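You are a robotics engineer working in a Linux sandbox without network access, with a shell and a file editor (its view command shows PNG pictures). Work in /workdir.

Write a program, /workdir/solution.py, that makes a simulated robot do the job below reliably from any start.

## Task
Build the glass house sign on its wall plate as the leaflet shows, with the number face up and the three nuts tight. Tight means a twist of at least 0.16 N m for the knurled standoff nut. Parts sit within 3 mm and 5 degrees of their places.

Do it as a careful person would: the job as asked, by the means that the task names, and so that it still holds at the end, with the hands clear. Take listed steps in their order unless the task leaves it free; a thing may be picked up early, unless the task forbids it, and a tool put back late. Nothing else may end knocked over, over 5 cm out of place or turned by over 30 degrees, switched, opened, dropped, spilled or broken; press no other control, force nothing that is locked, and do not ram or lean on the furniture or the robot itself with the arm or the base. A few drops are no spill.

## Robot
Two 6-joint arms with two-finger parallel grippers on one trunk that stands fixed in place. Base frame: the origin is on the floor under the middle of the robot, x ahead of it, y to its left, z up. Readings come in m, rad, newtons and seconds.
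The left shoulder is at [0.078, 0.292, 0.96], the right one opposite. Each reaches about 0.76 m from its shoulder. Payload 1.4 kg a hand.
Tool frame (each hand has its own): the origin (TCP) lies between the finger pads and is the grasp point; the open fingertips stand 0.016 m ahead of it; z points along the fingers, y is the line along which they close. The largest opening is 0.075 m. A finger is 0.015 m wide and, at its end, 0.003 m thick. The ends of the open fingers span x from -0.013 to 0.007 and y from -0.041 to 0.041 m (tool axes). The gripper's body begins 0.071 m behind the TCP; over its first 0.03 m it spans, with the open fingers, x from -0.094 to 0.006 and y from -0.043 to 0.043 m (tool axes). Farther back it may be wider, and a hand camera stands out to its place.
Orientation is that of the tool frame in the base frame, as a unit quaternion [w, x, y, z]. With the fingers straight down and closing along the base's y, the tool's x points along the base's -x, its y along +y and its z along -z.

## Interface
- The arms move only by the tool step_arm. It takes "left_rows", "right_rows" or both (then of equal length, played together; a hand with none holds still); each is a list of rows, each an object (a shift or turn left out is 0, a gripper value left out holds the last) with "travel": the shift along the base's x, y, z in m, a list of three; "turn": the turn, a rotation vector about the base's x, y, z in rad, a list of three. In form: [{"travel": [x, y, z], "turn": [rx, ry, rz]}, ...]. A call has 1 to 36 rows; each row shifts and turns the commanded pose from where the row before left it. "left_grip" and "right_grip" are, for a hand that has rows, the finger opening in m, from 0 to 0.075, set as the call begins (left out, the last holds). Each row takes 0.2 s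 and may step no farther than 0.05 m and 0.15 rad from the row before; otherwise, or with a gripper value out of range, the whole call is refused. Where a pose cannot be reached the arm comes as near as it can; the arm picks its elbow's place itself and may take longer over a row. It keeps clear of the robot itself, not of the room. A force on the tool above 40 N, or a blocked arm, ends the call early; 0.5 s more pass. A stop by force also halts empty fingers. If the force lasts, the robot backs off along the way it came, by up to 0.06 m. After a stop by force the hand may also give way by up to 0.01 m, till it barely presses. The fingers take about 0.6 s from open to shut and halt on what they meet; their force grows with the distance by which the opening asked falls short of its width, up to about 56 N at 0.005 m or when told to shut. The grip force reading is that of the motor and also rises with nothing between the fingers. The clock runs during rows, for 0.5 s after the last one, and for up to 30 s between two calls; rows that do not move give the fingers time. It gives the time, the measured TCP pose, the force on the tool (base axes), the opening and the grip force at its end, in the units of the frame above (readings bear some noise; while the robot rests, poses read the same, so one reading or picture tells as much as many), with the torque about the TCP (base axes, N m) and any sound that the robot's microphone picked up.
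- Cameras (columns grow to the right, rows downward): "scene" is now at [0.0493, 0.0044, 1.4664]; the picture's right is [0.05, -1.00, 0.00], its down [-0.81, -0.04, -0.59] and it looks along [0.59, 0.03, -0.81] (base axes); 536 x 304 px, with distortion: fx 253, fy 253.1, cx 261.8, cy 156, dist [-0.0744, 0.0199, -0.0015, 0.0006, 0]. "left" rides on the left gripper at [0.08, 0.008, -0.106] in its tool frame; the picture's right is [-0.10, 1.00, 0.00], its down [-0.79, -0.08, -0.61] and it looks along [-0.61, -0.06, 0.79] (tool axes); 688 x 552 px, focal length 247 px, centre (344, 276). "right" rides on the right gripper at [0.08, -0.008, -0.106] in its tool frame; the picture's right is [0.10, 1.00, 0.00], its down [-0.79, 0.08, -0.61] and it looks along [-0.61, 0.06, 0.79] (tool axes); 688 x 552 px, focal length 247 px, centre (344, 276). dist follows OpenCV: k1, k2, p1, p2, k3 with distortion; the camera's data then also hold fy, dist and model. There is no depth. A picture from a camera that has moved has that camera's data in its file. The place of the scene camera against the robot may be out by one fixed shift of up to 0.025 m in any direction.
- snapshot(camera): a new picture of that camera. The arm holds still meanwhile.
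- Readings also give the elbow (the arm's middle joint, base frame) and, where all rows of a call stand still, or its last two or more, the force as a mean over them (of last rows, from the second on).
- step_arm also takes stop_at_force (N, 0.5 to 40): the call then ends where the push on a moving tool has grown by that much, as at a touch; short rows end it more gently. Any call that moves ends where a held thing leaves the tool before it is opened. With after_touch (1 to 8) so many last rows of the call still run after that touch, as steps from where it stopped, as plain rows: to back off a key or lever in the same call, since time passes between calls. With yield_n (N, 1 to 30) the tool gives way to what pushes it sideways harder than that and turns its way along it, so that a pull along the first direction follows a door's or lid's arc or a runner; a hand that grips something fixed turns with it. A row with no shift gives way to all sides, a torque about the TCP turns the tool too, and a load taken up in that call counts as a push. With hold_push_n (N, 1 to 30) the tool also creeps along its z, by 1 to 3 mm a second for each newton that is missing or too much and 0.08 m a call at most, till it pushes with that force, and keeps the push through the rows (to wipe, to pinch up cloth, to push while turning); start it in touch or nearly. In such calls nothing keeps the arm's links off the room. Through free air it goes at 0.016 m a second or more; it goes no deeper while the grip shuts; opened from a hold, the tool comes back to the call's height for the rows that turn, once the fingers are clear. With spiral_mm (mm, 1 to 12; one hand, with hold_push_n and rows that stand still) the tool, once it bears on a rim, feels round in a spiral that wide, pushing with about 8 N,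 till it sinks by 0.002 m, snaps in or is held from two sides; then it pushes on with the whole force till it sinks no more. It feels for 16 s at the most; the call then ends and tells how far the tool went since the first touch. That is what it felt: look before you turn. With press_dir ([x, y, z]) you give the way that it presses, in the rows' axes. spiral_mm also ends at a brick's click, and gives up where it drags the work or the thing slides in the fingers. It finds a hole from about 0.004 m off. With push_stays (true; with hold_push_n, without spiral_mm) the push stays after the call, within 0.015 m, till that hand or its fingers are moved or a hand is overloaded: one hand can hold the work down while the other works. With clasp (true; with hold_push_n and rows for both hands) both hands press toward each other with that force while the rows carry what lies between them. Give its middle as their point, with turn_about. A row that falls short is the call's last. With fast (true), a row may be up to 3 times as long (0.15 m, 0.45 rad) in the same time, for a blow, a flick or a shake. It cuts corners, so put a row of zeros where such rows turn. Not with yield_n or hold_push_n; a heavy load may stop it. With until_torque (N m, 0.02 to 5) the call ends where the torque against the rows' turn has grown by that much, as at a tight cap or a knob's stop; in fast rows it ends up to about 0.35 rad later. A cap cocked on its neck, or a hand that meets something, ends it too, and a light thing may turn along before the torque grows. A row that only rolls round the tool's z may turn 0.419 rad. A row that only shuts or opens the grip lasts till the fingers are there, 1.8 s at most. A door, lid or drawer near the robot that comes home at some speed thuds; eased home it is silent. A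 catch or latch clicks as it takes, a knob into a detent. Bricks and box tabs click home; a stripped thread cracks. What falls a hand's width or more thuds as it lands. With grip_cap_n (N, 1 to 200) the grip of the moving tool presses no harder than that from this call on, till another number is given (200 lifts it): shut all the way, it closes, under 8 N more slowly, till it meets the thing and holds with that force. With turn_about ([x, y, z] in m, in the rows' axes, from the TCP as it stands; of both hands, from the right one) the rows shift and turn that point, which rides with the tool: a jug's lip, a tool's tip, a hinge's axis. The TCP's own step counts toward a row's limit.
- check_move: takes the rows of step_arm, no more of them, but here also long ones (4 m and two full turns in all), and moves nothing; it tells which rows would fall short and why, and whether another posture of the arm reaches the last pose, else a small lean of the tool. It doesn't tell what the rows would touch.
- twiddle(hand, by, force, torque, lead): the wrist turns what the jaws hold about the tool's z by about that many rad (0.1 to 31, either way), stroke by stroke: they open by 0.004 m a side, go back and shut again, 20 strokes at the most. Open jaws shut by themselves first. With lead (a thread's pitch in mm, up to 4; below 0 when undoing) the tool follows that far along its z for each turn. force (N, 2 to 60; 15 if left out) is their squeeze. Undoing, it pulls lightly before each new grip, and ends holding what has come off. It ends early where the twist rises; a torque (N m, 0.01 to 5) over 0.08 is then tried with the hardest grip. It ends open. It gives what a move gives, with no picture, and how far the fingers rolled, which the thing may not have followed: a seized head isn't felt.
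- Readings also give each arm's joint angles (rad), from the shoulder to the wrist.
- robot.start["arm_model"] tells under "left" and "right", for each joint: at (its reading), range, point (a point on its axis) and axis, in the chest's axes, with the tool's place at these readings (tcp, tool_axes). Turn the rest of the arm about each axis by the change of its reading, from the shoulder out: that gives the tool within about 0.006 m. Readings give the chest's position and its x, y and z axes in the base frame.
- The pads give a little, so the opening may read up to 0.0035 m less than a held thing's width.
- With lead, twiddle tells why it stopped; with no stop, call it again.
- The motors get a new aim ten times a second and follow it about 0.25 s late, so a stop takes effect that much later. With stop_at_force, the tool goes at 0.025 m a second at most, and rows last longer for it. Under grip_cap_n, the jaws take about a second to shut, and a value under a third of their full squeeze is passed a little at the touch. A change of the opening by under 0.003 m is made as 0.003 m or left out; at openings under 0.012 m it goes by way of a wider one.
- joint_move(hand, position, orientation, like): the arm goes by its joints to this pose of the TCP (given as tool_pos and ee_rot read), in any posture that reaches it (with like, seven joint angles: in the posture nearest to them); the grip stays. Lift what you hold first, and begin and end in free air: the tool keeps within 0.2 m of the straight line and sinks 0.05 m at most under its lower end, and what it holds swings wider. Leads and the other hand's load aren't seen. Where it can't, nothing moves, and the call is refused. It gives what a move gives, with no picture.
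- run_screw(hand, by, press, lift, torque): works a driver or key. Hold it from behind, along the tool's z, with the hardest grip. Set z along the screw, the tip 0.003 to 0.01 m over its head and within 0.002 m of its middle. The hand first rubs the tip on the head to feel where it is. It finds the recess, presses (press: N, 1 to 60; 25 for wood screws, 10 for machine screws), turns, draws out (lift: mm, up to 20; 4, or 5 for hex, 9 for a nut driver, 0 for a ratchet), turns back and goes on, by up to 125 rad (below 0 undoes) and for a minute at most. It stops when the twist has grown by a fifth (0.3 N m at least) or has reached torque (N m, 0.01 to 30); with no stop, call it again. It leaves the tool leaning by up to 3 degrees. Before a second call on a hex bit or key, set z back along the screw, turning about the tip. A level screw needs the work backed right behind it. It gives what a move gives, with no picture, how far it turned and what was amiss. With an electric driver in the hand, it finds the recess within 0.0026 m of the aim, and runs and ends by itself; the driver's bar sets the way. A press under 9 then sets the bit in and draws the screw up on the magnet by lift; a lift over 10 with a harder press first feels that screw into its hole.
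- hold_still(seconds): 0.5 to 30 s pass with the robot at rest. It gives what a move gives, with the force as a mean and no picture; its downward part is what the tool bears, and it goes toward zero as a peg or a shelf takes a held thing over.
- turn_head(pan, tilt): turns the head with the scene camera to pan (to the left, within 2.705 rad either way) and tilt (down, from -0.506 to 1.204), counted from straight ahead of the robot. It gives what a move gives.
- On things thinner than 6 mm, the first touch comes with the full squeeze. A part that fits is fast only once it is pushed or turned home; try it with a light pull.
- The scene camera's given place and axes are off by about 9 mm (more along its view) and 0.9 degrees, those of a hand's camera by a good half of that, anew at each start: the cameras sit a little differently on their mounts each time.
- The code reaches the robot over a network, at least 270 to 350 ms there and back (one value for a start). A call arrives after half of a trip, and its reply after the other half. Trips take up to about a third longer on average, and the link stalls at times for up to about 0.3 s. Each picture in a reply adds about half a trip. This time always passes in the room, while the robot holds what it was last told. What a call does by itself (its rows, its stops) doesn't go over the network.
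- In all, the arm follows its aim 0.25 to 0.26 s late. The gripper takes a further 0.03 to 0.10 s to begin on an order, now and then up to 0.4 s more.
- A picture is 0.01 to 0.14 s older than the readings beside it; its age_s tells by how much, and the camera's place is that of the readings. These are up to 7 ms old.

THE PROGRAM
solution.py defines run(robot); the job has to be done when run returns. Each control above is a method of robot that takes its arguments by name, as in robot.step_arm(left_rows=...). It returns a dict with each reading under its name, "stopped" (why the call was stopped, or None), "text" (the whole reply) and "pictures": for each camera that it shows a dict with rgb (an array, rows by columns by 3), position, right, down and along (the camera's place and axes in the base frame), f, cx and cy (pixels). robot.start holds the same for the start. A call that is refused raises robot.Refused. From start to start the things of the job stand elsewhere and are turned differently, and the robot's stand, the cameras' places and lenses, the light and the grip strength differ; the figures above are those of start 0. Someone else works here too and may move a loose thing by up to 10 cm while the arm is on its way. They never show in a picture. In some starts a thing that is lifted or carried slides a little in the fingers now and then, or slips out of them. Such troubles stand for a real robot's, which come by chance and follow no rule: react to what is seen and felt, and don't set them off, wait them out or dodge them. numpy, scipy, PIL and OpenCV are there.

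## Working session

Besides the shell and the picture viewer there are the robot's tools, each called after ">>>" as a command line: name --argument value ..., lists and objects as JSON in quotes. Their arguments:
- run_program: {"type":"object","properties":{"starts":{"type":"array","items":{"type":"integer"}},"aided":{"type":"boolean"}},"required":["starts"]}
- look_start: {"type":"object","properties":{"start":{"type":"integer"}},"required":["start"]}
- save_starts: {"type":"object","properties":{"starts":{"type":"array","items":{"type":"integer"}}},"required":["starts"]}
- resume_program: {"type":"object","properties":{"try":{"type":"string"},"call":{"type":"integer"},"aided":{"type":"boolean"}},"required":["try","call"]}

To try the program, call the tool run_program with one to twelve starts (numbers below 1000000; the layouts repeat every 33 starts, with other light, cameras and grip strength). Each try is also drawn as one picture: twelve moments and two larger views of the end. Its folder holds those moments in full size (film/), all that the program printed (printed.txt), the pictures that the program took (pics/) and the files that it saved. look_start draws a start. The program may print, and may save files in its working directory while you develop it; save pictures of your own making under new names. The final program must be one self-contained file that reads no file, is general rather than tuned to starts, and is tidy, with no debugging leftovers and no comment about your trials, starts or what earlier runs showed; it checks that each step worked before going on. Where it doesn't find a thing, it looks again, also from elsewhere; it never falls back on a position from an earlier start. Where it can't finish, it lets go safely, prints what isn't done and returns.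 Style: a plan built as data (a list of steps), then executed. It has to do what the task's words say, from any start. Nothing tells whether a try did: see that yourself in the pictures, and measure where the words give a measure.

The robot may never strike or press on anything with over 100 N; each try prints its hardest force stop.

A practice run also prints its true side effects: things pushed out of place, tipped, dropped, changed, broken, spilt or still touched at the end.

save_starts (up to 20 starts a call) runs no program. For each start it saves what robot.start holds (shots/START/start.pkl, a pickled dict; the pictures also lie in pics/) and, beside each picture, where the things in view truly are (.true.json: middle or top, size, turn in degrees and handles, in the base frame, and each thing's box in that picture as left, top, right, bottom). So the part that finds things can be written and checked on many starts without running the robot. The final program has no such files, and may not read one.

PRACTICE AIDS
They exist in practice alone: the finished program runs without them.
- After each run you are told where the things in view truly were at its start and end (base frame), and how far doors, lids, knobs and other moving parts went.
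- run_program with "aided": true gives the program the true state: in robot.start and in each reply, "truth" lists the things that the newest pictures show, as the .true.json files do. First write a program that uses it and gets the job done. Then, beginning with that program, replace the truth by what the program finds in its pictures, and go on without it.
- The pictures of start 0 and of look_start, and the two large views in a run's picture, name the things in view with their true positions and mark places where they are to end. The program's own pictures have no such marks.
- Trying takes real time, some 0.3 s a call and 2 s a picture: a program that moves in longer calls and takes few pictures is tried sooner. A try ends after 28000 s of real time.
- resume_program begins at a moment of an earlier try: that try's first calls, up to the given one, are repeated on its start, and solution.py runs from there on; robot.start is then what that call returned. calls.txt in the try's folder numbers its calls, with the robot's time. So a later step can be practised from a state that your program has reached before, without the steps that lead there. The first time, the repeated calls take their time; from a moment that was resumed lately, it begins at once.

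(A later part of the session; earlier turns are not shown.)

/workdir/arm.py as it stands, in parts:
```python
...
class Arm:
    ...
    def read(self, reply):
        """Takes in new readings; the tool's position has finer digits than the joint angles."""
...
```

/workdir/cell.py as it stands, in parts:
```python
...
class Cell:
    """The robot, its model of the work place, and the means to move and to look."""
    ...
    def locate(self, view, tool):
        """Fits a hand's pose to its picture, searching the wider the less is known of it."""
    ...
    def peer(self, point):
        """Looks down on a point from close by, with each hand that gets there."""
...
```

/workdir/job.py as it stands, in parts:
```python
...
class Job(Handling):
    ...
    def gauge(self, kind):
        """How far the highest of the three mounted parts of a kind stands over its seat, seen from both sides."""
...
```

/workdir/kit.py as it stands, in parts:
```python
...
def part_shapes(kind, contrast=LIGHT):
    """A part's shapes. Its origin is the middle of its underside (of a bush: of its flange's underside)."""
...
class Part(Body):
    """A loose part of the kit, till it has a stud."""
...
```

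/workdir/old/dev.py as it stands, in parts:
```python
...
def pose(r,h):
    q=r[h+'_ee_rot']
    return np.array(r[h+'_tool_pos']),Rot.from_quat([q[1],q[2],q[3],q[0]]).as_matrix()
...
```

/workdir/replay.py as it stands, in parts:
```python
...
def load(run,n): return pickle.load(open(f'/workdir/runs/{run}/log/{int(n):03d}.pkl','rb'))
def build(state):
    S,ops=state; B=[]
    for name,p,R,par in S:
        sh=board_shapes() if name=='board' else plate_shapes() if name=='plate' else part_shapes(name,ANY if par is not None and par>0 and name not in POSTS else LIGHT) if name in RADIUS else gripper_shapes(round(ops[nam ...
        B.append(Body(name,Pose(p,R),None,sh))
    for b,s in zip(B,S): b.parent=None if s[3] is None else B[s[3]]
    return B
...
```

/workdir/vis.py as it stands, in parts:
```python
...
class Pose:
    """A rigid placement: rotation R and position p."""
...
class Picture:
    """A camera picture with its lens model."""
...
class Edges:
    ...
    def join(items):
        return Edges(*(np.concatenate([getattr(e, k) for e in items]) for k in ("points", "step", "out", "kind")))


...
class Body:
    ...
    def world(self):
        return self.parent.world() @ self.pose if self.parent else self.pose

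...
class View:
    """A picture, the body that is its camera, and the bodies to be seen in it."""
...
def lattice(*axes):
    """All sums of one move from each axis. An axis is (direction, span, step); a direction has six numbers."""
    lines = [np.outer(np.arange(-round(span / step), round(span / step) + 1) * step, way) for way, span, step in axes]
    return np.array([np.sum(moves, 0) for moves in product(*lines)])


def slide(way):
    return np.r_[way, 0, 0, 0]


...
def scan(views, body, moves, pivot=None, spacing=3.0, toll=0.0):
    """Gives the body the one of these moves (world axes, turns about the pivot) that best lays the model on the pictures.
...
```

View /workdir/tmp/a.png

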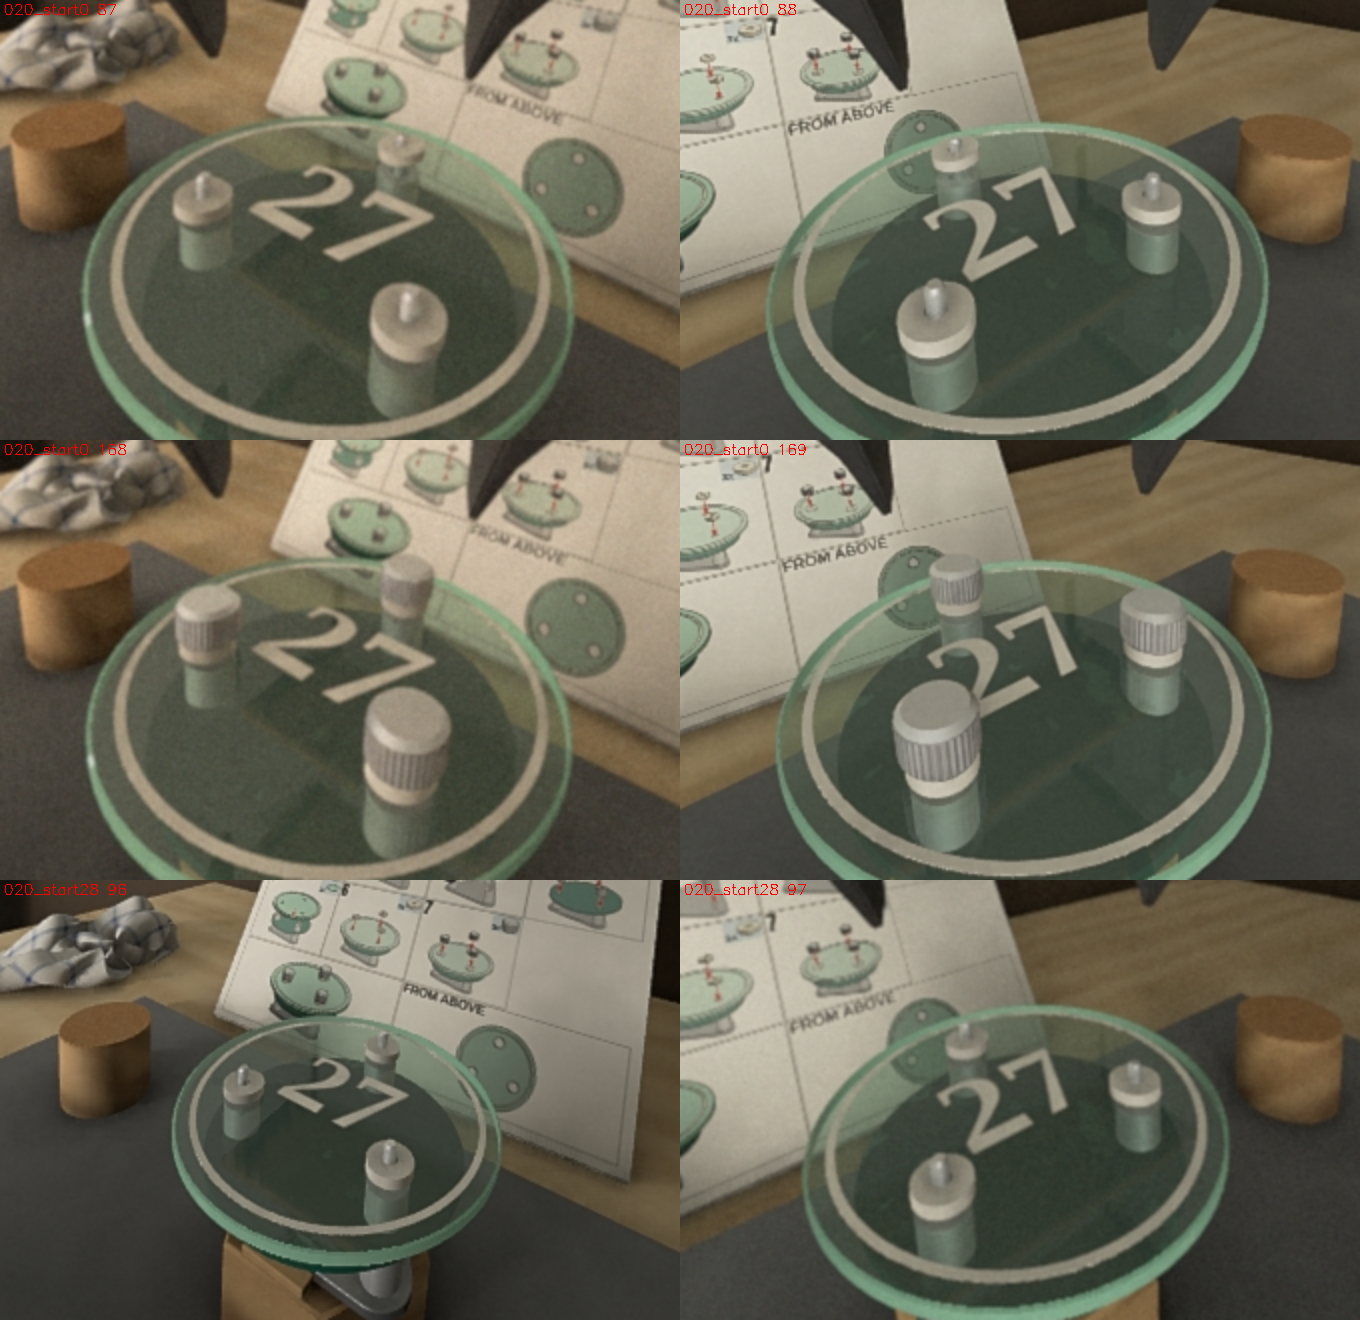

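```bash
cd /workdir && export OMP_NUM_THREADS=1 && cat > t_gauge2.py <<'E'
from replay import *
from job import *
import re,cell
cell.note=lambda *a:None
def refit(run,n):
    e=load(run,n); B=build(e['before']); V=[]
    pri={B[k]:(Pose(p,R),cov) for k,(p,R,cov) in e['priors'].items() if k<len(B)}
    for cam,p in e['pics']:
        v=View(Picture(p),B[-2+(cam=='right')],B[:-2]); V.append(v); t=v.camera.parent; t.doubt=pri[t][1]
        Cell.locate(None,v,t)
    fit(V,pri,(4,3,2,2),swell=0.5)
    return B,V[0]
for r in sorted(glob.glob('runs/020_*')):
    run=r.split('/')[1]; txt=open(r+'/dev.txt').read(); seen=0
    for m in re.finditer(r'look#(\d+) peer.*\n(?:  trials.*\n)?(?:look#(\d+) peer.*\n)?((?:  gauge.*\n){3})',txt):
        kind=m.group(3).split()[1]
        seen+=kind=='nut'
        if seen>2: continue
        rows=m.group(3).strip().split('\n')
        BV=[refit(run,n) for n in m.group(1,2) if n]
        print(run,m.group(1),len(BV),kind,'true',[l.split(']')[0].split()[-1] for l in rows])
        for k in ([kind,'nut'] if kind=='bush' else [kind]):
          for con in (ANY,):
            out=[]
            for stud in range(3):
                zs=SEAT[k]+np.arange(-0.001,0.005 if k=='bush' else 0.0076,0.0005); S=[];A=[]
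                for z in zs:
                    sc=[];ag=[]
                    for B,v in BV:
                        body=Part(k,Pose(STUDS[stud]+z*Z),B[1]); body.shapes=part_shapes(k,con)
                        mine=[b for b in B if b.name==k and b.parent is B[1] and np.linalg.norm((b.pose.p-STUDS[stud])[:2])<0.004]
                        w=View(v.picture,v.camera,[b for b in v.bodies if b not in mine]+[body])
                        sc.append(scan([w],body,np.zeros((1,6)),spacing=1))
                    S.append(np.mean(sc))
                i=np.argmax(S); out.append('%.1f %.2f (%.2f..%.2f)'%((zs[i]-SEAT[k])*1e3,S[i],S[2],S[9]))
            print('    ',k,con,' | '.join(out))
E
python t_gauge2.py
```

```text
020_start0 87 2 bush true ['114', '110', '110']
     bush 0 3.0 0.60 (0.36..0.58) | -1.0 0.82 (0.75..0.53) | -0.5 0.93 (0.92..0.53)
     nut 0 -1.0 0.46 (0.39..0.30) | -0.5 0.47 (0.46..0.29) | 0.5 0.49 (0.49..0.34)
020_start0 92 2 bush true ['110', '110', '110']
     bush 0 -0.5 0.64 (0.63..0.40) | -0.5 0.89 (0.88..0.52) | -0.5 0.94 (0.94..0.52)
     nut 0 0.5 0.33 (0.32..0.16) | 0.0 0.47 (0.47..0.30) | 1.0 0.51 (0.50..0.37)
020_start0 168 2 nut true ['122', '122', '122']
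     nut 0 0.0 0.52 (0.52..0.31) | 0.0 0.75 (0.75..0.41) | 0.0 0.76 (0.76..0.49)
020_start0 170 2 nut true ['122', '122', '122']
     nut 0 0.0 0.51 (0.51..0.29) | 0.0 0.74 (0.74..0.39) | 0.0 0.76 (0.76..0.48)
020_start28 96 2 bush true ['110', '110', '110']
     bush 0 -0.5 0.63 (0.61..0.42) | -1.0 0.90 (0.89..0.57) | 0.0 0.94 (0.94..0.61)
     nut 0 0.5 0.30 (0.30..0.14) | 0.5 0.48 (0.48..0.38) | 1.0 0.54 (0.51..0.45)
020_start28 193 2 nut true ['122', '122', '122']
     nut 0 0.5 0.48 (0.47..0.29) | 0.5 0.75 (0.74..0.50) | 0.0 0.72 (0.72..0.54)
020_start28 195 2 nut true ['122', '122', '122']
     nut 0 0.0 0.46 (0.46..0.28) | 0.0 0.75 (0.75..0.48) | -0.5 0.73 (0.72..0.54)
020_start31 99 1 bush true ['114', '114', '114']
     bush 0 3.0 0.69 (0.34..0.67) | 3.0 0.94 (0.48..0.92) | 3.5 0.93 (0.45..0.93)
     nut 0 -1.0 0.48 (0.43..0.30) | -1.0 0.57 (0.52..0.49) | 0.0 0.70 (0.70..0.48)
020_start31 103 1 bush true ['110', '110', '110']
     bush 0 0.5 0.70 (0.67..0.56) | 2.5 0.85 (0.60..0.70) | 2.5 0.95 (0.53..0.90)
     nut 0 -1.0 0.40 (0.26..0.25) | -1.0 0.42 (0.36..0.33) | -1.0 0.60 (0.58..0.53)
020_start31 107 1 bush true ['110', '110', '110']
     bush 0 -0.5 0.70 (0.69..0.39) | 0.5 0.85 (0.84..0.50) | 2.0 0.94 (0.74..0.75)
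     nut 0 7.5 0.30 (0.27..0.21) | 2.5 0.35 (0.32..0.34) | -1.0 0.59 (0.51..0.51)
020_start31 254 1 nut true ['122', '122', '122']
     nut 0 0.5 0.44 (0.44..0.29) | 0.5 0.81 (0.81..0.58) | -0.5 0.64 (0.64..0.50)
020_start31 255 1 nut true ['122', '122', '122']
     nut 0 0.0 0.46 (0.46..0.25) | 0.0 0.83 (0.83..0.55) | -0.5 0.65 (0.64..0.50)
020_start4 99 2 bush true ['114', '114', '114']
     bush 0 3.5 0.74 (0.53..0.74) | 3.0 0.87 (0.54..0.87) | 3.5 0.95 (0.61..0.95)
     nut 0 -1.0 0.56 (0.52..0.35) | -1.0 0.62 (0.60..0.52) | -1.0 0.64 (0.62..0.52)
020_start4 104 2 bush true ['133', '133', '133']
     bush 0 1.5 0.34 (0.28..0.31) | -0.5 0.30 (0.29..0.24) | 1.0 0.28 (0.27..0.26)
     nut 0 7.5 0.35 (0.31..0.33) | 3.0 0.38 (0.28..0.38) | 1.5 0.35 (0.34..0.24)
020_start6 95 2 bush true ['110', '110', '110']
     bush 0 -0.5 0.70 (0.69..0.46) | -1.0 0.91 (0.87..0.57) | 0.0 0.92 (0.92..0.58)
     nut 0 -0.5 0.38 (0.37..0.21) | 0.0 0.53 (0.53..0.38) | 1.0 0.54 (0.52..0.39)
020_start8 95 2 bush true ['110', '110', '114']
     bush 0 -0.5 0.56 (0.54..0.35) | -0.5 0.88 (0.88..0.50) | 3.5 0.92 (0.46..0.92)
     nut 0 0.5 0.25 (0.25..0.12) | 0.5 0.48 (0.47..0.30) | 0.5 0.63 (0.62..0.46)
020_start8 100 2 bush true ['110', '110', '110']
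     bush 0 -0.5 0.59 (0.57..0.35) | -0.5 0.86 (0.84..0.54) | -0.5 0.91 (0.88..0.51)
     nut 0 0.0 0.25 (0.25..0.12) | 0.0 0.48 (0.48..0.28) | 0.5 0.52 (0.52..0.36)
```

```bash
cd /workdir && for s in 0 28 31 6 8; do echo "-- $s"; grep -E "^(firm|strokes)" runs/020_start$s/dev.txt | awk '{print}' | cut -c1-75 | awk '/^strokes/{if(p2)print p2; if(p1)print p1; if(p0) print p0; print; p0=p1=p2=""; next}{p2=p1;p1=p0;p0=$0}END{print p2;print p1;print p0}'; done; grep -E "^stroke " runs/020_start0/dev.txt | head -8 | cut -c1-90;  grep -E "^stroke " runs/020_start28/dev.txt | head -8 | cut -c1-90
```

```text
-- 0
strokes right 55 56 -4
firm 43 nut 0 est 115.5 0.35 twist 0.22 40.7 true [ 50  -1 122] y5 t0 true 
firm 44 nut 3 est 115.5 0.03 twist -0.10 55.9 true [ 50   0 122] y8 t0 true
firm 45 nut -4 est 115.3 0.51 twist 0.38 55.4 true [ 50  -1 122] y4 t0 true
strokes left 45 12 -68
firm 29 nut -1 est 115.9 0.3 twist 0.20 42.7 true [-24  44 122] y8 t0 true 
firm 30 nut -2 est 115.8 0.32 twist 0.22 41.2 true [-24  44 122] y6 t0 true
firm 31 nut -1 est 115.8 0.38 twist 0.28 43.1 true [-24  44 122] y5 t0 true
strokes right 45 66 -14
firm 35 nut -4 est 115.1 0.31 twist 0.19 56.2 true [-26 -43 122] y8 t0 true
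firm 36 nut -3 est 115.1 0.22 twist 0.10 56.2 true [-26 -43 122] y5 t0 true
firm 37 nut -5 est 114.9 0.38 twist 0.26 56.3 true [-26 -43 122] y0 t0 true
-- 28
strokes left 60 -16 -46
firm 82 nut 0 est 115.8 0.22 twist 0.12 42.1 true [ 50  -1 122] y-5 t0 true
firm 83 nut -10 est 115.7 0.34 twist 0.24 58.9 true [ 50  -1 122] y-15 t0 t
firm 84 nut -5 est 115.9 0.41 twist 0.31 58.7 true [ 50  -1 122] y-20 t0 tr
strokes left 55 15 -65
firm 29 nut -34 est 115.6 0.17 twist 0.08 40.6 true [-24  44 122] y17 t0 tr
firm 30 nut -7 est 115.5 0.25 twist 0.16 40.4 true [-24  44 122] y10 t0 tru
firm 31 nut -2 est 115.6 0.35 twist 0.26 40.1 true [-24  44 122] y8 t0 true
strokes right 55 66 -14
firm 33 nut -3 est 115.8 0.31 twist 0.20 59.5 true [-26 -43 122] y4 t0 true
firm 34 nut -6 est 115.8 0.36 twist 0.25 59.2 true [-26 -43 122] y-2 t0 tru
firm 35 nut -6 est 115.7 0.53 twist 0.42 58.9 true [-26 -43 122] y-8 t0 tru
-- 31
strokes left 60 -10 -40
firm 86 nut -3 est 115.1 0.26 twist 0.15 52.0 true [ 50  -1 122] y0 t0 true
firm 87 nut -6 est 114.8 0.3 twist 0.19 52.2 true [ 50  -1 122] y-6 t0 true
firm 88 nut -5 est 114.8 0.66 twist 0.55 51.8 true [ 50  -1 122] y-11 t0 tr
strokes left 50 27 -53
firm 33 nut 4 est 114.4 0.1 twist -0.01 52.2 true [-26  43 122] y11 t0 true
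firm 34 nut 2 est 114.1 0.16 twist 0.05 52.4 true [-26  43 122] y13 t0 true
firm 35 nut -5 est 114.4 0.4 twist 0.29 51.8 true [-24  44 122] y8 t0 true 
strokes left 55 18 -62
firm 51 nut 3 est 115.1 0.08 twist -0.05 51.7 true [-24 -44 122] y5 t0 true
firm 52 nut -7 est 115.1 0.32 twist 0.19 52.4 true [-26 -43 122] y-2 t0 tru
firm 53 nut 0 est 115.3 0.2 twist 0.07 51.7 true [-26 -43 122] y-2 t0 true 
strokes left 55 18 -62
firm 12 nut -5 est 115.2 0.32 twist 0.20 51.9 true [-26 -43 122] y2 t0 true
firm 13 nut 3 est 115.3 0.02 twist -0.10 52.1 true [-24 -44 122] y5 t0 true
firm 14 nut -6 est 115.0 0.4 twist 0.28 52.6 true [-26 -43 122] y-1 t0 true
-- 6
strokes left 55 17 -53
strokes left 55 12 -53
firm 16 nut -4 est 114.8 0.22 twist 0.11 52.8 true [ 50  -1 122] y-11 t0 tr
firm 17 nut -5 est 114.9 0.32 twist 0.21 52.6 true [ 50  -1 122] y-16 t0 tr
firm 18 nut -9 est 114.8 0.44 twist 0.33 53.3 true [ 50  -1 122] y-25 t0 tr
strokes left 45 24 -56



-- 8



stroke 0 nut -60 est 120.9 0.08 true [ 50   1 128] y-52 t0
stroke 1 nut -58 est 120.7 0.13 true [ 50   1 128] y-110 t0
stroke 2 nut -60 est 120.6 0.1 true [ 50   1 128] y-170 t0
stroke 3 nut -59 est 120.4 0.17 true [ 50   1 128] y131 t0
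stroke 4 nut -61 est 120.3 0.13 true [ 50   1 127] y70 t0
stroke 5 nut -60 est 120.2 0.14 true [ 50   1 127] y10 t0
stroke 6 nut -59 est 120.0 0.09 true [ 50   1 127] y-49 t0
stroke 7 nut -61 est 119.9 0.13 true [ 50   0 127] y-110 t0
stroke 0 nut -31 est 120.5 0.09 true [ 50   1 128] y-39 t0
stroke 1 nut -30 est 120.5 0.12 true [ 50   1 128] y-69 t0
stroke 2 nut -30 est 120.4 0.13 true [ 50   1 128] y-99 t0
stroke 3 nut -30 est 120.3 0.08 true [ 50   1 128] y-129 t0
stroke 4 nut -25 est 120.1 0.13 true [ 50   1 128] y-154 t0
stroke 5 nut -30 est 120.1 0.13 true [ 50   1 128] y176 t0
stroke 6 nut -30 est 120.0 0.12 true [ 50   1 128] y146 t0
stroke 7 nut -30 est 119.9 0.08 true [ 50   1 128] y116 t0
```

```bash
cd /workdir && cat t_dry.py t_disc3.py; grep -B3 -A3 TROUBLE runs/020_start26/dev.txt | head -20 | cut -c1-200; grep -B4 -A1 TROUBLE runs/020_start6/dev.txt | head -70 | cut -c1-190
```

```text
import sys,time,pickle,types,json,glob
import job,cell,devlog
from job import *
V=len(sys.argv)>2
job.note=cell.note=lambda *a: print('   ',*a) if a[0]=='unreachable' or V and a[0].split()[0] in ('hold','strokes') else None
job.checkpoint=lambda *a:None; job.dump=lambda *a:None
STATE['reply']={'left_gripper_force':0,'right_gripper_force':0}
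class Dry(Job):
    high=1; rows=0; worst=1
    def play(self,aims,grips=None,gain=0,wait=0,**o):
        self.rows+=max(len(a.rows(v)) for a,v in aims.items())+wait+5
        for arm,a in aims.items():
            arm.aim=a[-1]; arm.q=a[-1]+arm.sag(a[-1]); arm.tool.pose=arm.chain(arm.q)[0]
            arm.torque=np.array([0,0,0.5 if 'until_torque' in o else 0.1])
            if grips and arm in grips:
                g=grips[arm]
                if g==0:
                    p=min(self.parts,key=lambda p:np.linalg.norm(p.middle()-arm.tool.pose([0,0,.01]))-(RADIUS[p.name] if p.name in POSTS and abs(arm.tool.pose.R[2,1])>.7 else 0)); g=p.width(arm.tool.pose.R)
                arm.opening=g
        return True
    def look(self,arms,seek=None,tag=''): return []
    def expect(self,*a): pass
    def on_stud(self,views,kind,stud):
        h=0.0038 if kind=='bush' and self.high>0 else 0; self.high-=kind=='bush'
        return Match(100,.9,Pose(self.stud(stud,SEAT[kind]+h)))
job.agreement=lambda *a:1
import arm as A
A.FRICTION[:]=0; A.PLAY[:]=0
L=[(.5,0),(.5,.1),(.55,0),(.55,.05),(.6,-.1),(.6,.1),(.65,-.05),(.65,.1),(.5,-.1),(.6,0)]
for C in L[int(sys.argv[1])::2]:
    r=types.SimpleNamespace(start=pickle.load(open('shots/0/start.pkl','rb')),Refused=ZeroDivisionError)
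    c=Dry(r); c.board.pose=Pose([*C,0.76]); t=time.time()
    ok=all(carry_out(c,s) for s in PLAN[2:])
    for o in OUTLOOKS: attempt(c,'outlook',Job.look_out,*o)
    attempt(c,'clear',Job.stand_clear)
    print(C,ok,'sim %.0f cpu %.0f'%(c.rows*.2,time.time()-t))
import sys,time,pickle,types
import job,cell,devlog
from job import *
r=types.SimpleNamespace(start=pickle.load(open('shots/0/start.pkl','rb')),Refused=ZeroDivisionError)
c=Job(r); c.board.pose=Pose([float(sys.argv[1]),float(sys.argv[2]),0.76])
kind=sys.argv[3]
for k in ('long',)+(('short',) if kind=='clear' else ()):
    for i in range(3): c.mount(next(p for p in c.parts if p.name==k and p.stud is None),i,SEAT[k])
if kind=='clear':
    g=c.disc('green'); g.parent=c.plate; g.pose=Pose(SEAT['green']*Z)
disc=c.disc(kind)
def hold(yaw, aside, roll):
    R, inward = facing(yaw, 90, roll), rot(np.radians(yaw + aside) * Z) @ X
    return Pose(HEIGHT[disc.name] / 2 * Z - (RADIUS[disc.name] - 0.014) * inward - R @ [-0.003, 0, 0.008], R)
places = {"here": Pose(disc.world().p), "there": Pose(c.plate.world()(SEAT[disc.name] * Z))}
for arm in c.arms:
  for roll in (-90,90):
    for yaw in range(-85,86,5):
      out=[]
      for aside in range(-100,101,20):
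        h=hold(yaw,aside,roll); s=''
        for pl in places.values():
            arm.load = (WEIGHT[disc.name], h.inv().p)
            room = arm.room([pl @ h, shifted(pl @ h, 0.06 * Z)], -0.05)
            arm.load=(0,0*X)
            if room<-0.05: s+='.'; continue
            if gap(c.hand(arm, DISC_GAP), h.inv()(disc.cloud()))<0.003: s+='r'; continue
            if c.clearance(arm, pl @ h, DISC_GAP, [disc]) < 0.003: s+='c'; continue
            rr=c.rim_room(arm,disc,pl,h)
            s+= 'x' if rr[1] is None else '-' if rr[0]<0 else str(int(rr[0]*100))
        out.append(s)
      if any(s!='..' for s in out): print(arm.side[0],roll,'%4d'%yaw,' '.join(out))
print()
arm=c.arms[1]
def which(arm,pose,opening):
    solids=c.hand(arm,opening); res=[]
    for b in c.things():
        if b is disc: continue
        pl=b.world()
        for k,s in enumerate(b.solids()):
            for j,h in enumerate(solids):
                d=min(gap([s],pl.inv()(pose(h.cloud))),gap([h],pose.inv()(pl(s.cloud))))
                res.append((round(d*1e3,1),b.name,k,j))
    return sorted(res)[:3]
for how in ((55,40,90),(55,60,90),(65,60,90),(65,80,90),(55,80,90),(45,80,90),(60,40,90),(60,60,90),(65,40,90),(70,20,90)):
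    h=hold(*how)
    print(how,[which(arm,pl@h,DISC_GAP) for pl in places.values()])
## 6 green disc
   hold there -31 right 10 50 90 0.07 0.05
   hold there -31 right 10 50 90 0.07 0.05
TROUBLE green disc no hand can take the green disc to the studs 133.3
=== t1: calls 90 sim 133.3 real 505 cpu 60 move 326 pic 101/45
   hold there -31 right 10 50 90 0.07 0.05
   hold there -31 right 10 50 90 0.07 0.05
TROUBLE green disc no hand can take the green disc to the studs 133.3
=== t2: calls 90 sim 133.3 real 566 cpu 99 move 326 pic 101/45
   hold there -31 right 10 50 90 0.07 0.05
   hold there -31 right 10 50 90 0.07 0.05
TROUBLE green disc no hand can take the green disc to the studs 133.3
=== t3: calls 90 sim 133.3 real 606 cpu 137 move 326 pic 101/45
   hold there -31 right 10 50 90 0.07 0.05
   hold there -31 right 10 50 90 0.07 0.05
TROUBLE green disc no hand can take the green disc to the studs 133.3
=== t4: calls 90 sim 133.3 real 646 cpu 175 move 326 pic 101/45
  settle left [-1.1 -1.4 -8.5] [0.7 -3.3 0.9] [-2.2 0.5 -1.9] [-1.5 1.4 -1.5] [1.0 -1.2 2.8] [0.3 -0.5 1.3]
  grasp miss [0.1 -1.2 -0.1] true [-131 -207    7] y-1 t0 opening 0.022 9.2
  watch right 85 0.25 0 55
   !! 518.6 ['stopped in row 5 (left hand): the held thing left the tool; the commanded pose is now the measured one']
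TROUBLE nut tight on stud 1 the nut has slipped out of the fingers 518.6
    is nut [-126 -201    7] y -23.0 t 0
    is nut [-130 -258    7] y 0.0 t 0
    is nut [-130 -310    7] y 0.0 t 0
=== t1: calls 355 sim 518.6 real 1922 cpu 88 move 1444 pic 378/173
   !! 524.0 ["right hand out of reach, approached as far as the arm can: row 6 (row 6: the arm can't take that pose from this posture; short by 0.043 m and 0.052 rad)"]
TROUBLE nut tight on stud 1 a hand was stopped on its way 524.0
    is nut [-126 -201    7] y -23.0 t 0
--
look#113 nut | nut [0.0 -0.0 -0.8 ; 0.0 -0.0 -0.0] 0.66 | left [-5.6 -2.0 2.2 ; -0.4 -0.9 5.2] 0.30
  settle left [4.4 1.9 -3.4] [2.2 2.2 1.4]
stroke 16 nut -72 est 116.7 0.08 true [ 51   0 125] y-124 t0
unreachable [0.6129 0.1116 0.8951] [0.4601 1.0385 0.8393 0.549  2.2257 0.5545]
TROUBLE nut tight on stud 1 the left hand can't reach [0.61 0.11 0.9 ] 729.8
=== t3: calls 428 sim 729.8 real 3058 cpu 109 move 2499 pic 438/193
--
look#138 done | nut [-0.1 -0.0 -0.4 ; 0.0 -0.0 -0.0] 0.34/0.26 | left [0.0 0.1 -0.1 ; 0.0 0.0 0.0] 0.70 | right [0.9 -0.9 0.1 ; -0.1 -0.1 0.0] 0.62
  done [-0.1 -0.0 120.1] 0.30 true [ 11  70 117] y-100 t180 true [12  0 87] y-90 t0 [0.2 0.6 0.3 ; 0.0 0.1 0.4]
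strokes left 45 24 -56
look#139 nut | nut [0.0 0.0 0.0 ; 0.0 -0.0 0.0] 0.19 | left [-0.5 -0.6 0.7 ; -0.0 0.0 0.0] 0.77
TROUBLE nut tight on stud 2 the nut is not where it should be 997.0
    is nut [ 50   0 122] y -24.0 t 0
--
look#145 hover | nut [-8.3 10.5 0.0 ; -0.0 -0.0 4.0] 0.51 | left [-0.4 -0.5 -0.0 ; -0.1 0.0 -0.1] 0.80
look#146 grasp | nut [-0.0 0.0 -0.0 ; 0.0 -0.0 0.1] 0.29 | left [0.2 1.4 0.7 ; -0.0 0.0 0.2] 0.73
  settle left [1.4 0.1 -7.3] [-0.2 -0.3 -1.6]
  grasp miss [-0.5 -0.2 -1.2] true [ 30  73 117] y-115 t180 opening 0.0 40.8
TROUBLE nut tight on stud 2 the fingers have missed the nut 1042.0
    is nut [ 50   0 122] y -24.0 t 0
--
  guess [143.6 448.8 -8.7] None 55 0.65 [-0. -1.  0.]
look#148 peer | left [-0.3 -1.4 -1.7 ; -0.5 0.1 0.1] 1.00
  confirm long 44 0.46 short 30 0.44 bush 24 0.41 nut 63 0.58 [138.7 444.8 -8.7] [-0. -1.  0.]
  found true [ 30  73 117] y-115 t180
TROUBLE nut tight on stud 2 no hand can take the nut from where it is 1053.1
=== t6: calls 568 sim 1053.1 real 4762 cpu 174 move 4056 pic 523/237
TROUBLE nut tight on stud 2 no hand can take the nut from where it is 1053.1
=== t7: calls 568 sim 1053.1 real 4763 cpu 175 move 4056 pic 523/237
```

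```bash
cd /workdir && export OMP_NUM_THREADS=1 && sed -e "s/^r=types.*/c,_=pickle.load(open(sys.argv[1],'rb'))/" -e "/^c=Job(r)/d" -e "s/^kind=sys.argv\[3\]/kind=sys.argv[2]/" -e "/^for k in ('long',)/,/^    g=c.disc/d" -e '/^print()/,$d' t_disc3.py > t_disc5.py && time python t_disc5.py runs/020_start26/ck_05.pkl green
```

```text
l -90  -85 .c .c .c .c .c .c .c .c .c .c .r
l -90  -80 .c .c .c .c .c .c .c .c .c .. .r
l -90  -75 .c .c .c .c .c .c .c .. .. .. ..
l -90  -70 .c .c .c .c .c .c .. .. .. .. ..
l -90  -65 .c .c .c .c .c .. .. .. .. .. ..
l -90  -60 0c -c .c .. .. .. .. .. .. .. ..
l -90  -55 7c 3c 0. -. -. .. -. .. .. .. ..
l -90  -50 8c 8. 7. 4. -. -. .. .. .. .. ..
l -90  -45 8. 8. 8. 4. -. .. .. .. .. .. ..
l -90  -40 8. 7. 3. -. .. .. .. .. .. .. ..
l -90  -35 3. 0. -. .. .. .. .. .. .. .. ..
l -90  -30 -. .. .. .. .. .. .. .. .. .. ..
l -90   25 .. .. .. .. .. .. .. .. .. .c .r
l -90   30 .. .. .. .. .. .. .. .. .c .c .r
l -90   35 .. .. .. .. .. .. .. .c .c .c .r
l -90   40 .. .. .. .. .. .. .. .c .c .c .r
l -90   65 .. .. .. .. .. .. .. .. .. c. r.
l -90   70 .. .. .. .. .. .. .. .. c. c. r.
l -90   75 .. .. .. .. .. .. .. .. .. .. r.
l 90  -85 .r .c .c .c .. .. .. .. .. .. ..
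l 90  -80 .r .c .c .. .. .. .. .. .. .. ..
l 90  -75 .r .c .. .. .. .. .. .. .. .. ..
l 90  -60 r. -. .. .. .. .. .. .. .. .. ..
l 90  -55 r. -. .. .. .. .. .. .. .. .. ..
l 90    0 .. .. .. .. .. .. .. .. .. .. .c
l 90    5 .. .. .. .. .. .. .. .. .. .c .c
l 90   10 .. .. .. .. .. .. .. .. .c .c .c
l 90   15 .. .. .. .. .. .. .. .c .c .c .c
l 90   20 .. .. .. .. .. .- .c .c .c .c .c
l 90   25 .. .. .. .. .- .2 .c .c .c .c .c
l 90   30 .r .. .. .- .2 .3 .c .c .c .c .c
l 90   35 .r .c .- .- .- .- .c .c .c .c .c
l 90   40 .r .c .. .- .. .. .. .c .. .c cc
l 90   45 .. .. .. .. .. .. .. .. c. cc c.
l 90   50 .. .. .. .. .. .. .. c. c. c. c.
l 90   55 .. .. .. .. .. .. c. c. c. c. c.
l 90   60 .. .. .. .. .. c. c. c. c. c. c.
l 90   65 .. .. .. c. .. .. .. c. c. c. c.
l 90   70 .. .. c. .. .. .. .. .. c. .. c.
l 90   75 .. .. .. .. .. .. .. .. .. .. c.
r -90  -30 .. .. .. .. .. .. .. .. .. .. .r
r -90  -25 .. .. .. .. .. .. .. .- .0 .c .r
r -90  -20 .. .. .. .. .c .- .3 .6 .c .c .r
r -90  -15 .. .. .. .c .6 .8 .8 .8 .c .c .r
r -90  -10 .. .c .c .c .8 .8 .8 .8 .c .c .r
r -90   -5 .c .c .c .c .8 .8 .8 .c .c .c .r
r -90    0 .c .c .c .c .8 .8 .8 .c .c .c .r
r -90    5 .c .c .c .8 .8 .8 .8 .c .c .c .r
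r -90   10 .c .c .c .8 .8 .8 .8 .c .c .c .r
r -90   15 .c .c .c .8 .8 .8 .c .c .c .c .r
r -90   20 .c .c .c .8 .8 .3 .c .c .c .c .r
r -90   25 .c .c .8 .8 .3 .- .c .c .c .c .r
r -90   30 .c .c .8 .3 .- .. .. .. .c .c .r
r -90   35 .c .c .4 .- .. .. c. .. .. .c .r
r -90   40 .c .c .- .. .. c. c. c. .. .c .r
r -90   45 .c .2 .- .. c. c. c. c. c. .c .r
r -90   50 .c .- .. c. c. c. c. c. cc .c .r
r -90   55 .c .- .. c. c. c. c. c. cc .c .r
r -90   60 .c .. c. c. c. c. c. c. cc .c .r
r -90   65 .c .. c. c. c. c. c. c- .c .c .r
r -90   70 .- c. c. c. c. x. c. cc .c .c .r
r -90   75 .- c. c. c. c. c. cc cc .c .c .r
r -90   80 .- c. c. c. c. cc cc .c .c .c .r
r -90   85 .- c- c. c. cc cc cc .c .c .c .r
r 90  -30 .r .. .. .. .. .. .. .. .. .. .c
r 90  -25 .r .c .c .c .c .- .- .- .1 .c .c
r 90  -20 .r .c .c .c .c .- .5 .5 .c .c .c
r 90  -15 .r .c .c .c .c .8 .8 .8 .c .c .c
r 90  -10 .r .c .c .c .8 .8 .8 .5 .c .c .c
r 90   -5 .r .c .c .c .8 .8 .3 .- .c .c .c
r 90    0 .r .c .c .c .8 .3 .- .. .. .c .c
r 90    5 .r .c .c .c .4 .- .. .. .. .. .c
r 90   10 .r .c .c .5 .- .. .. c. 6. .. .c
r 90   15 .r .c .c .0 .. .. c. x. 8. x. .c
r 90   20 .r .c .c .- .. c. c. x. x. x. .c
r 90   25 .r .c .- .. c. c. c. x. c. c. .c
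r 90   30 .r .c .- .. c. c. x. c. c. cc .c
r 90   35 .r .c .- x. c. c. x. c. c. cc .c
r 90   40 .r .c .. x. c. x. c. c. cc cc .c
r 90   45 .r .c x. x. x. c. c. c. cc .c .c
r 90   50 .r .c x. 5. x. c. c. cc cc .c .c
r 90   55 .r .c 6- x. c. c. cc cc .c .c .c
r 90   60 .r .c xc cc cc cc cc cc .c .c .c
r 90   65 .r .c cc cc cc cc cc .c .c .c .c
r 90   70 .r .c .c cc cc cc .c .c .c .c .c
r 90   75 .r .c .c .c .c .c .c .c .c .c .c
r 90   80 .r .c .c .c .c .c .c .c .c .c .c
r 90   85 .r .c .c .c .c .c .c .c .c .c .c
real	0m19.380s
user	0m16.667s
sys	0m0.518s
```

```bash
cd /workdir && export OMP_NUM_THREADS=1 && cat > t_gauge3.py <<'E'
exec(open('t_gauge2.py').read().split('for r in sorted')[0])
for r in sorted(glob.glob('runs/020_*')):
    run=r.split('/')[1]; txt=open(r+'/dev.txt').read(); seen=0
    for m in re.finditer(r'look#(\d+) peer.*\n(?:  trials.*\n)?(?:look#(\d+) peer.*\n)?((?:  gauge.*\n){3})',txt):
        kind=m.group(3).split()[1]
        seen+=kind=='nut'
        if seen>1: continue
        rows=m.group(3).strip().split('\n')
        BV=[refit(run,n) for n in m.group(1,2) if n]
        out=[]
        for stud in range(3):
            B=BV[-1][0]; span=0.0025 if kind=='bush' else 0.004
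            body=Part(kind,Pose(B[1].world()(STUDS[stud]+(SEAT[kind]+span-0.0005)*Z)),None); body.shapes=part_shapes(kind,ANY)
            W=[View(v.picture,v.camera,[b for b in v.bodies if not(b.name==kind and np.linalg.norm((b.world().p-body.pose.p)[:2])<0.006)]+[body]) for _,v in BV]
            sc=scan(W,body,lattice((slide(X),0.0015,0.0005),(slide(Y),0.0015,0.0005),(slide(Z),span,0.0005)),spacing=1)
            out.append('%s %.2f'%(fmt(B[1].world().inv()(body.pose.p)-STUDS[stud]-SEAT[kind]*Z),sc))
        print(run,m.group(1),len(BV),kind,[l.split(']')[0].split()[-1] for l in rows],' | '.join(out))
E
python t_gauge3.py
```

```text
020_start0 87 2 bush ['114', '110', '110'] [-1.0 0.5 3.5] 0.60 | [-1.0 0.5 -0.0] 0.88 | [-0.5 0.5 -0.0] 0.92
020_start0 92 2 bush ['110', '110', '110'] [-0.5 0.5 -0.5] 0.62 | [0.0 0.5 -0.0] 0.88 | [0.0 -0.0 0.0] 0.93
020_start0 168 2 nut ['122', '122', '122'] [0.1 -1.0 -0.0] 0.54 | [0.0 0.0 0.0] 0.75 | [0.0 0.0 -0.5] 0.76
020_start28 96 2 bush ['110', '110', '110'] [-0.5 0.5 -0.5] 0.63 | [-1.0 0.0 0.5] 0.90 | [-0.5 0.5 0.5] 0.94
020_start28 193 2 nut ['122', '122', '122'] [1.0 -1.0 -0.5] 0.48 | [0.5 0.5 0.0] 0.77 | [1.0 0.0 -0.5] 0.73
020_start31 99 1 bush ['114', '114', '114'] [1.0 -0.0 2.0] 0.66 | [-1.5 0.0 4.5] 0.97 | [-1.0 0.5 4.5] 0.95
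020_start31 103 1 bush ['110', '110', '110'] [1.5 -0.5 0.0] 0.67 | [-1.5 -1.5 3.5] 0.97 | [-1.5 1.0 4.0] 0.95
020_start31 107 1 bush ['110', '110', '110'] [-1.0 0.5 -0.0] 0.67 | [-1.5 -1.5 1.5] 0.97 | [-1.5 1.0 3.5] 0.94
020_start31 254 1 nut ['122', '122', '122'] [-1.0 -1.0 0.5] 0.46 | [-1.5 -0.0 1.5] 0.81 | [0.0 -0.5 -0.5] 0.64
020_start4 99 2 bush ['114', '114', '114'] [0.5 -0.0 3.5] 0.71 | [0.0 0.5 3.5] 0.89 | [-0.0 0.5 4.0] 0.97
020_start4 104 2 bush ['133', '133', '133'] [-1.5 -1.0 2.5] 0.39 | [-1.0 -1.5 -0.5] 0.35 | [-1.5 1.5 -0.5] 0.32
020_start6 95 2 bush ['110', '110', '110'] [-0.5 0.5 -0.5] 0.68 | [-1.5 0.5 1.5] 0.91 | [0.5 -0.5 -0.5] 0.92
020_start8 95 2 bush ['110', '110', '114'] [-0.5 1.0 -0.5] 0.55 | [-1.0 -0.0 0.5] 0.87 | [0.5 0.0 3.0] 0.92
020_start8 100 2 bush ['110', '110', '110'] [-1.0 0.0 -0.5] 0.59 | [-1.0 0.5 0.5] 0.88 | [-1.0 0.5 0.5] 0.90
```

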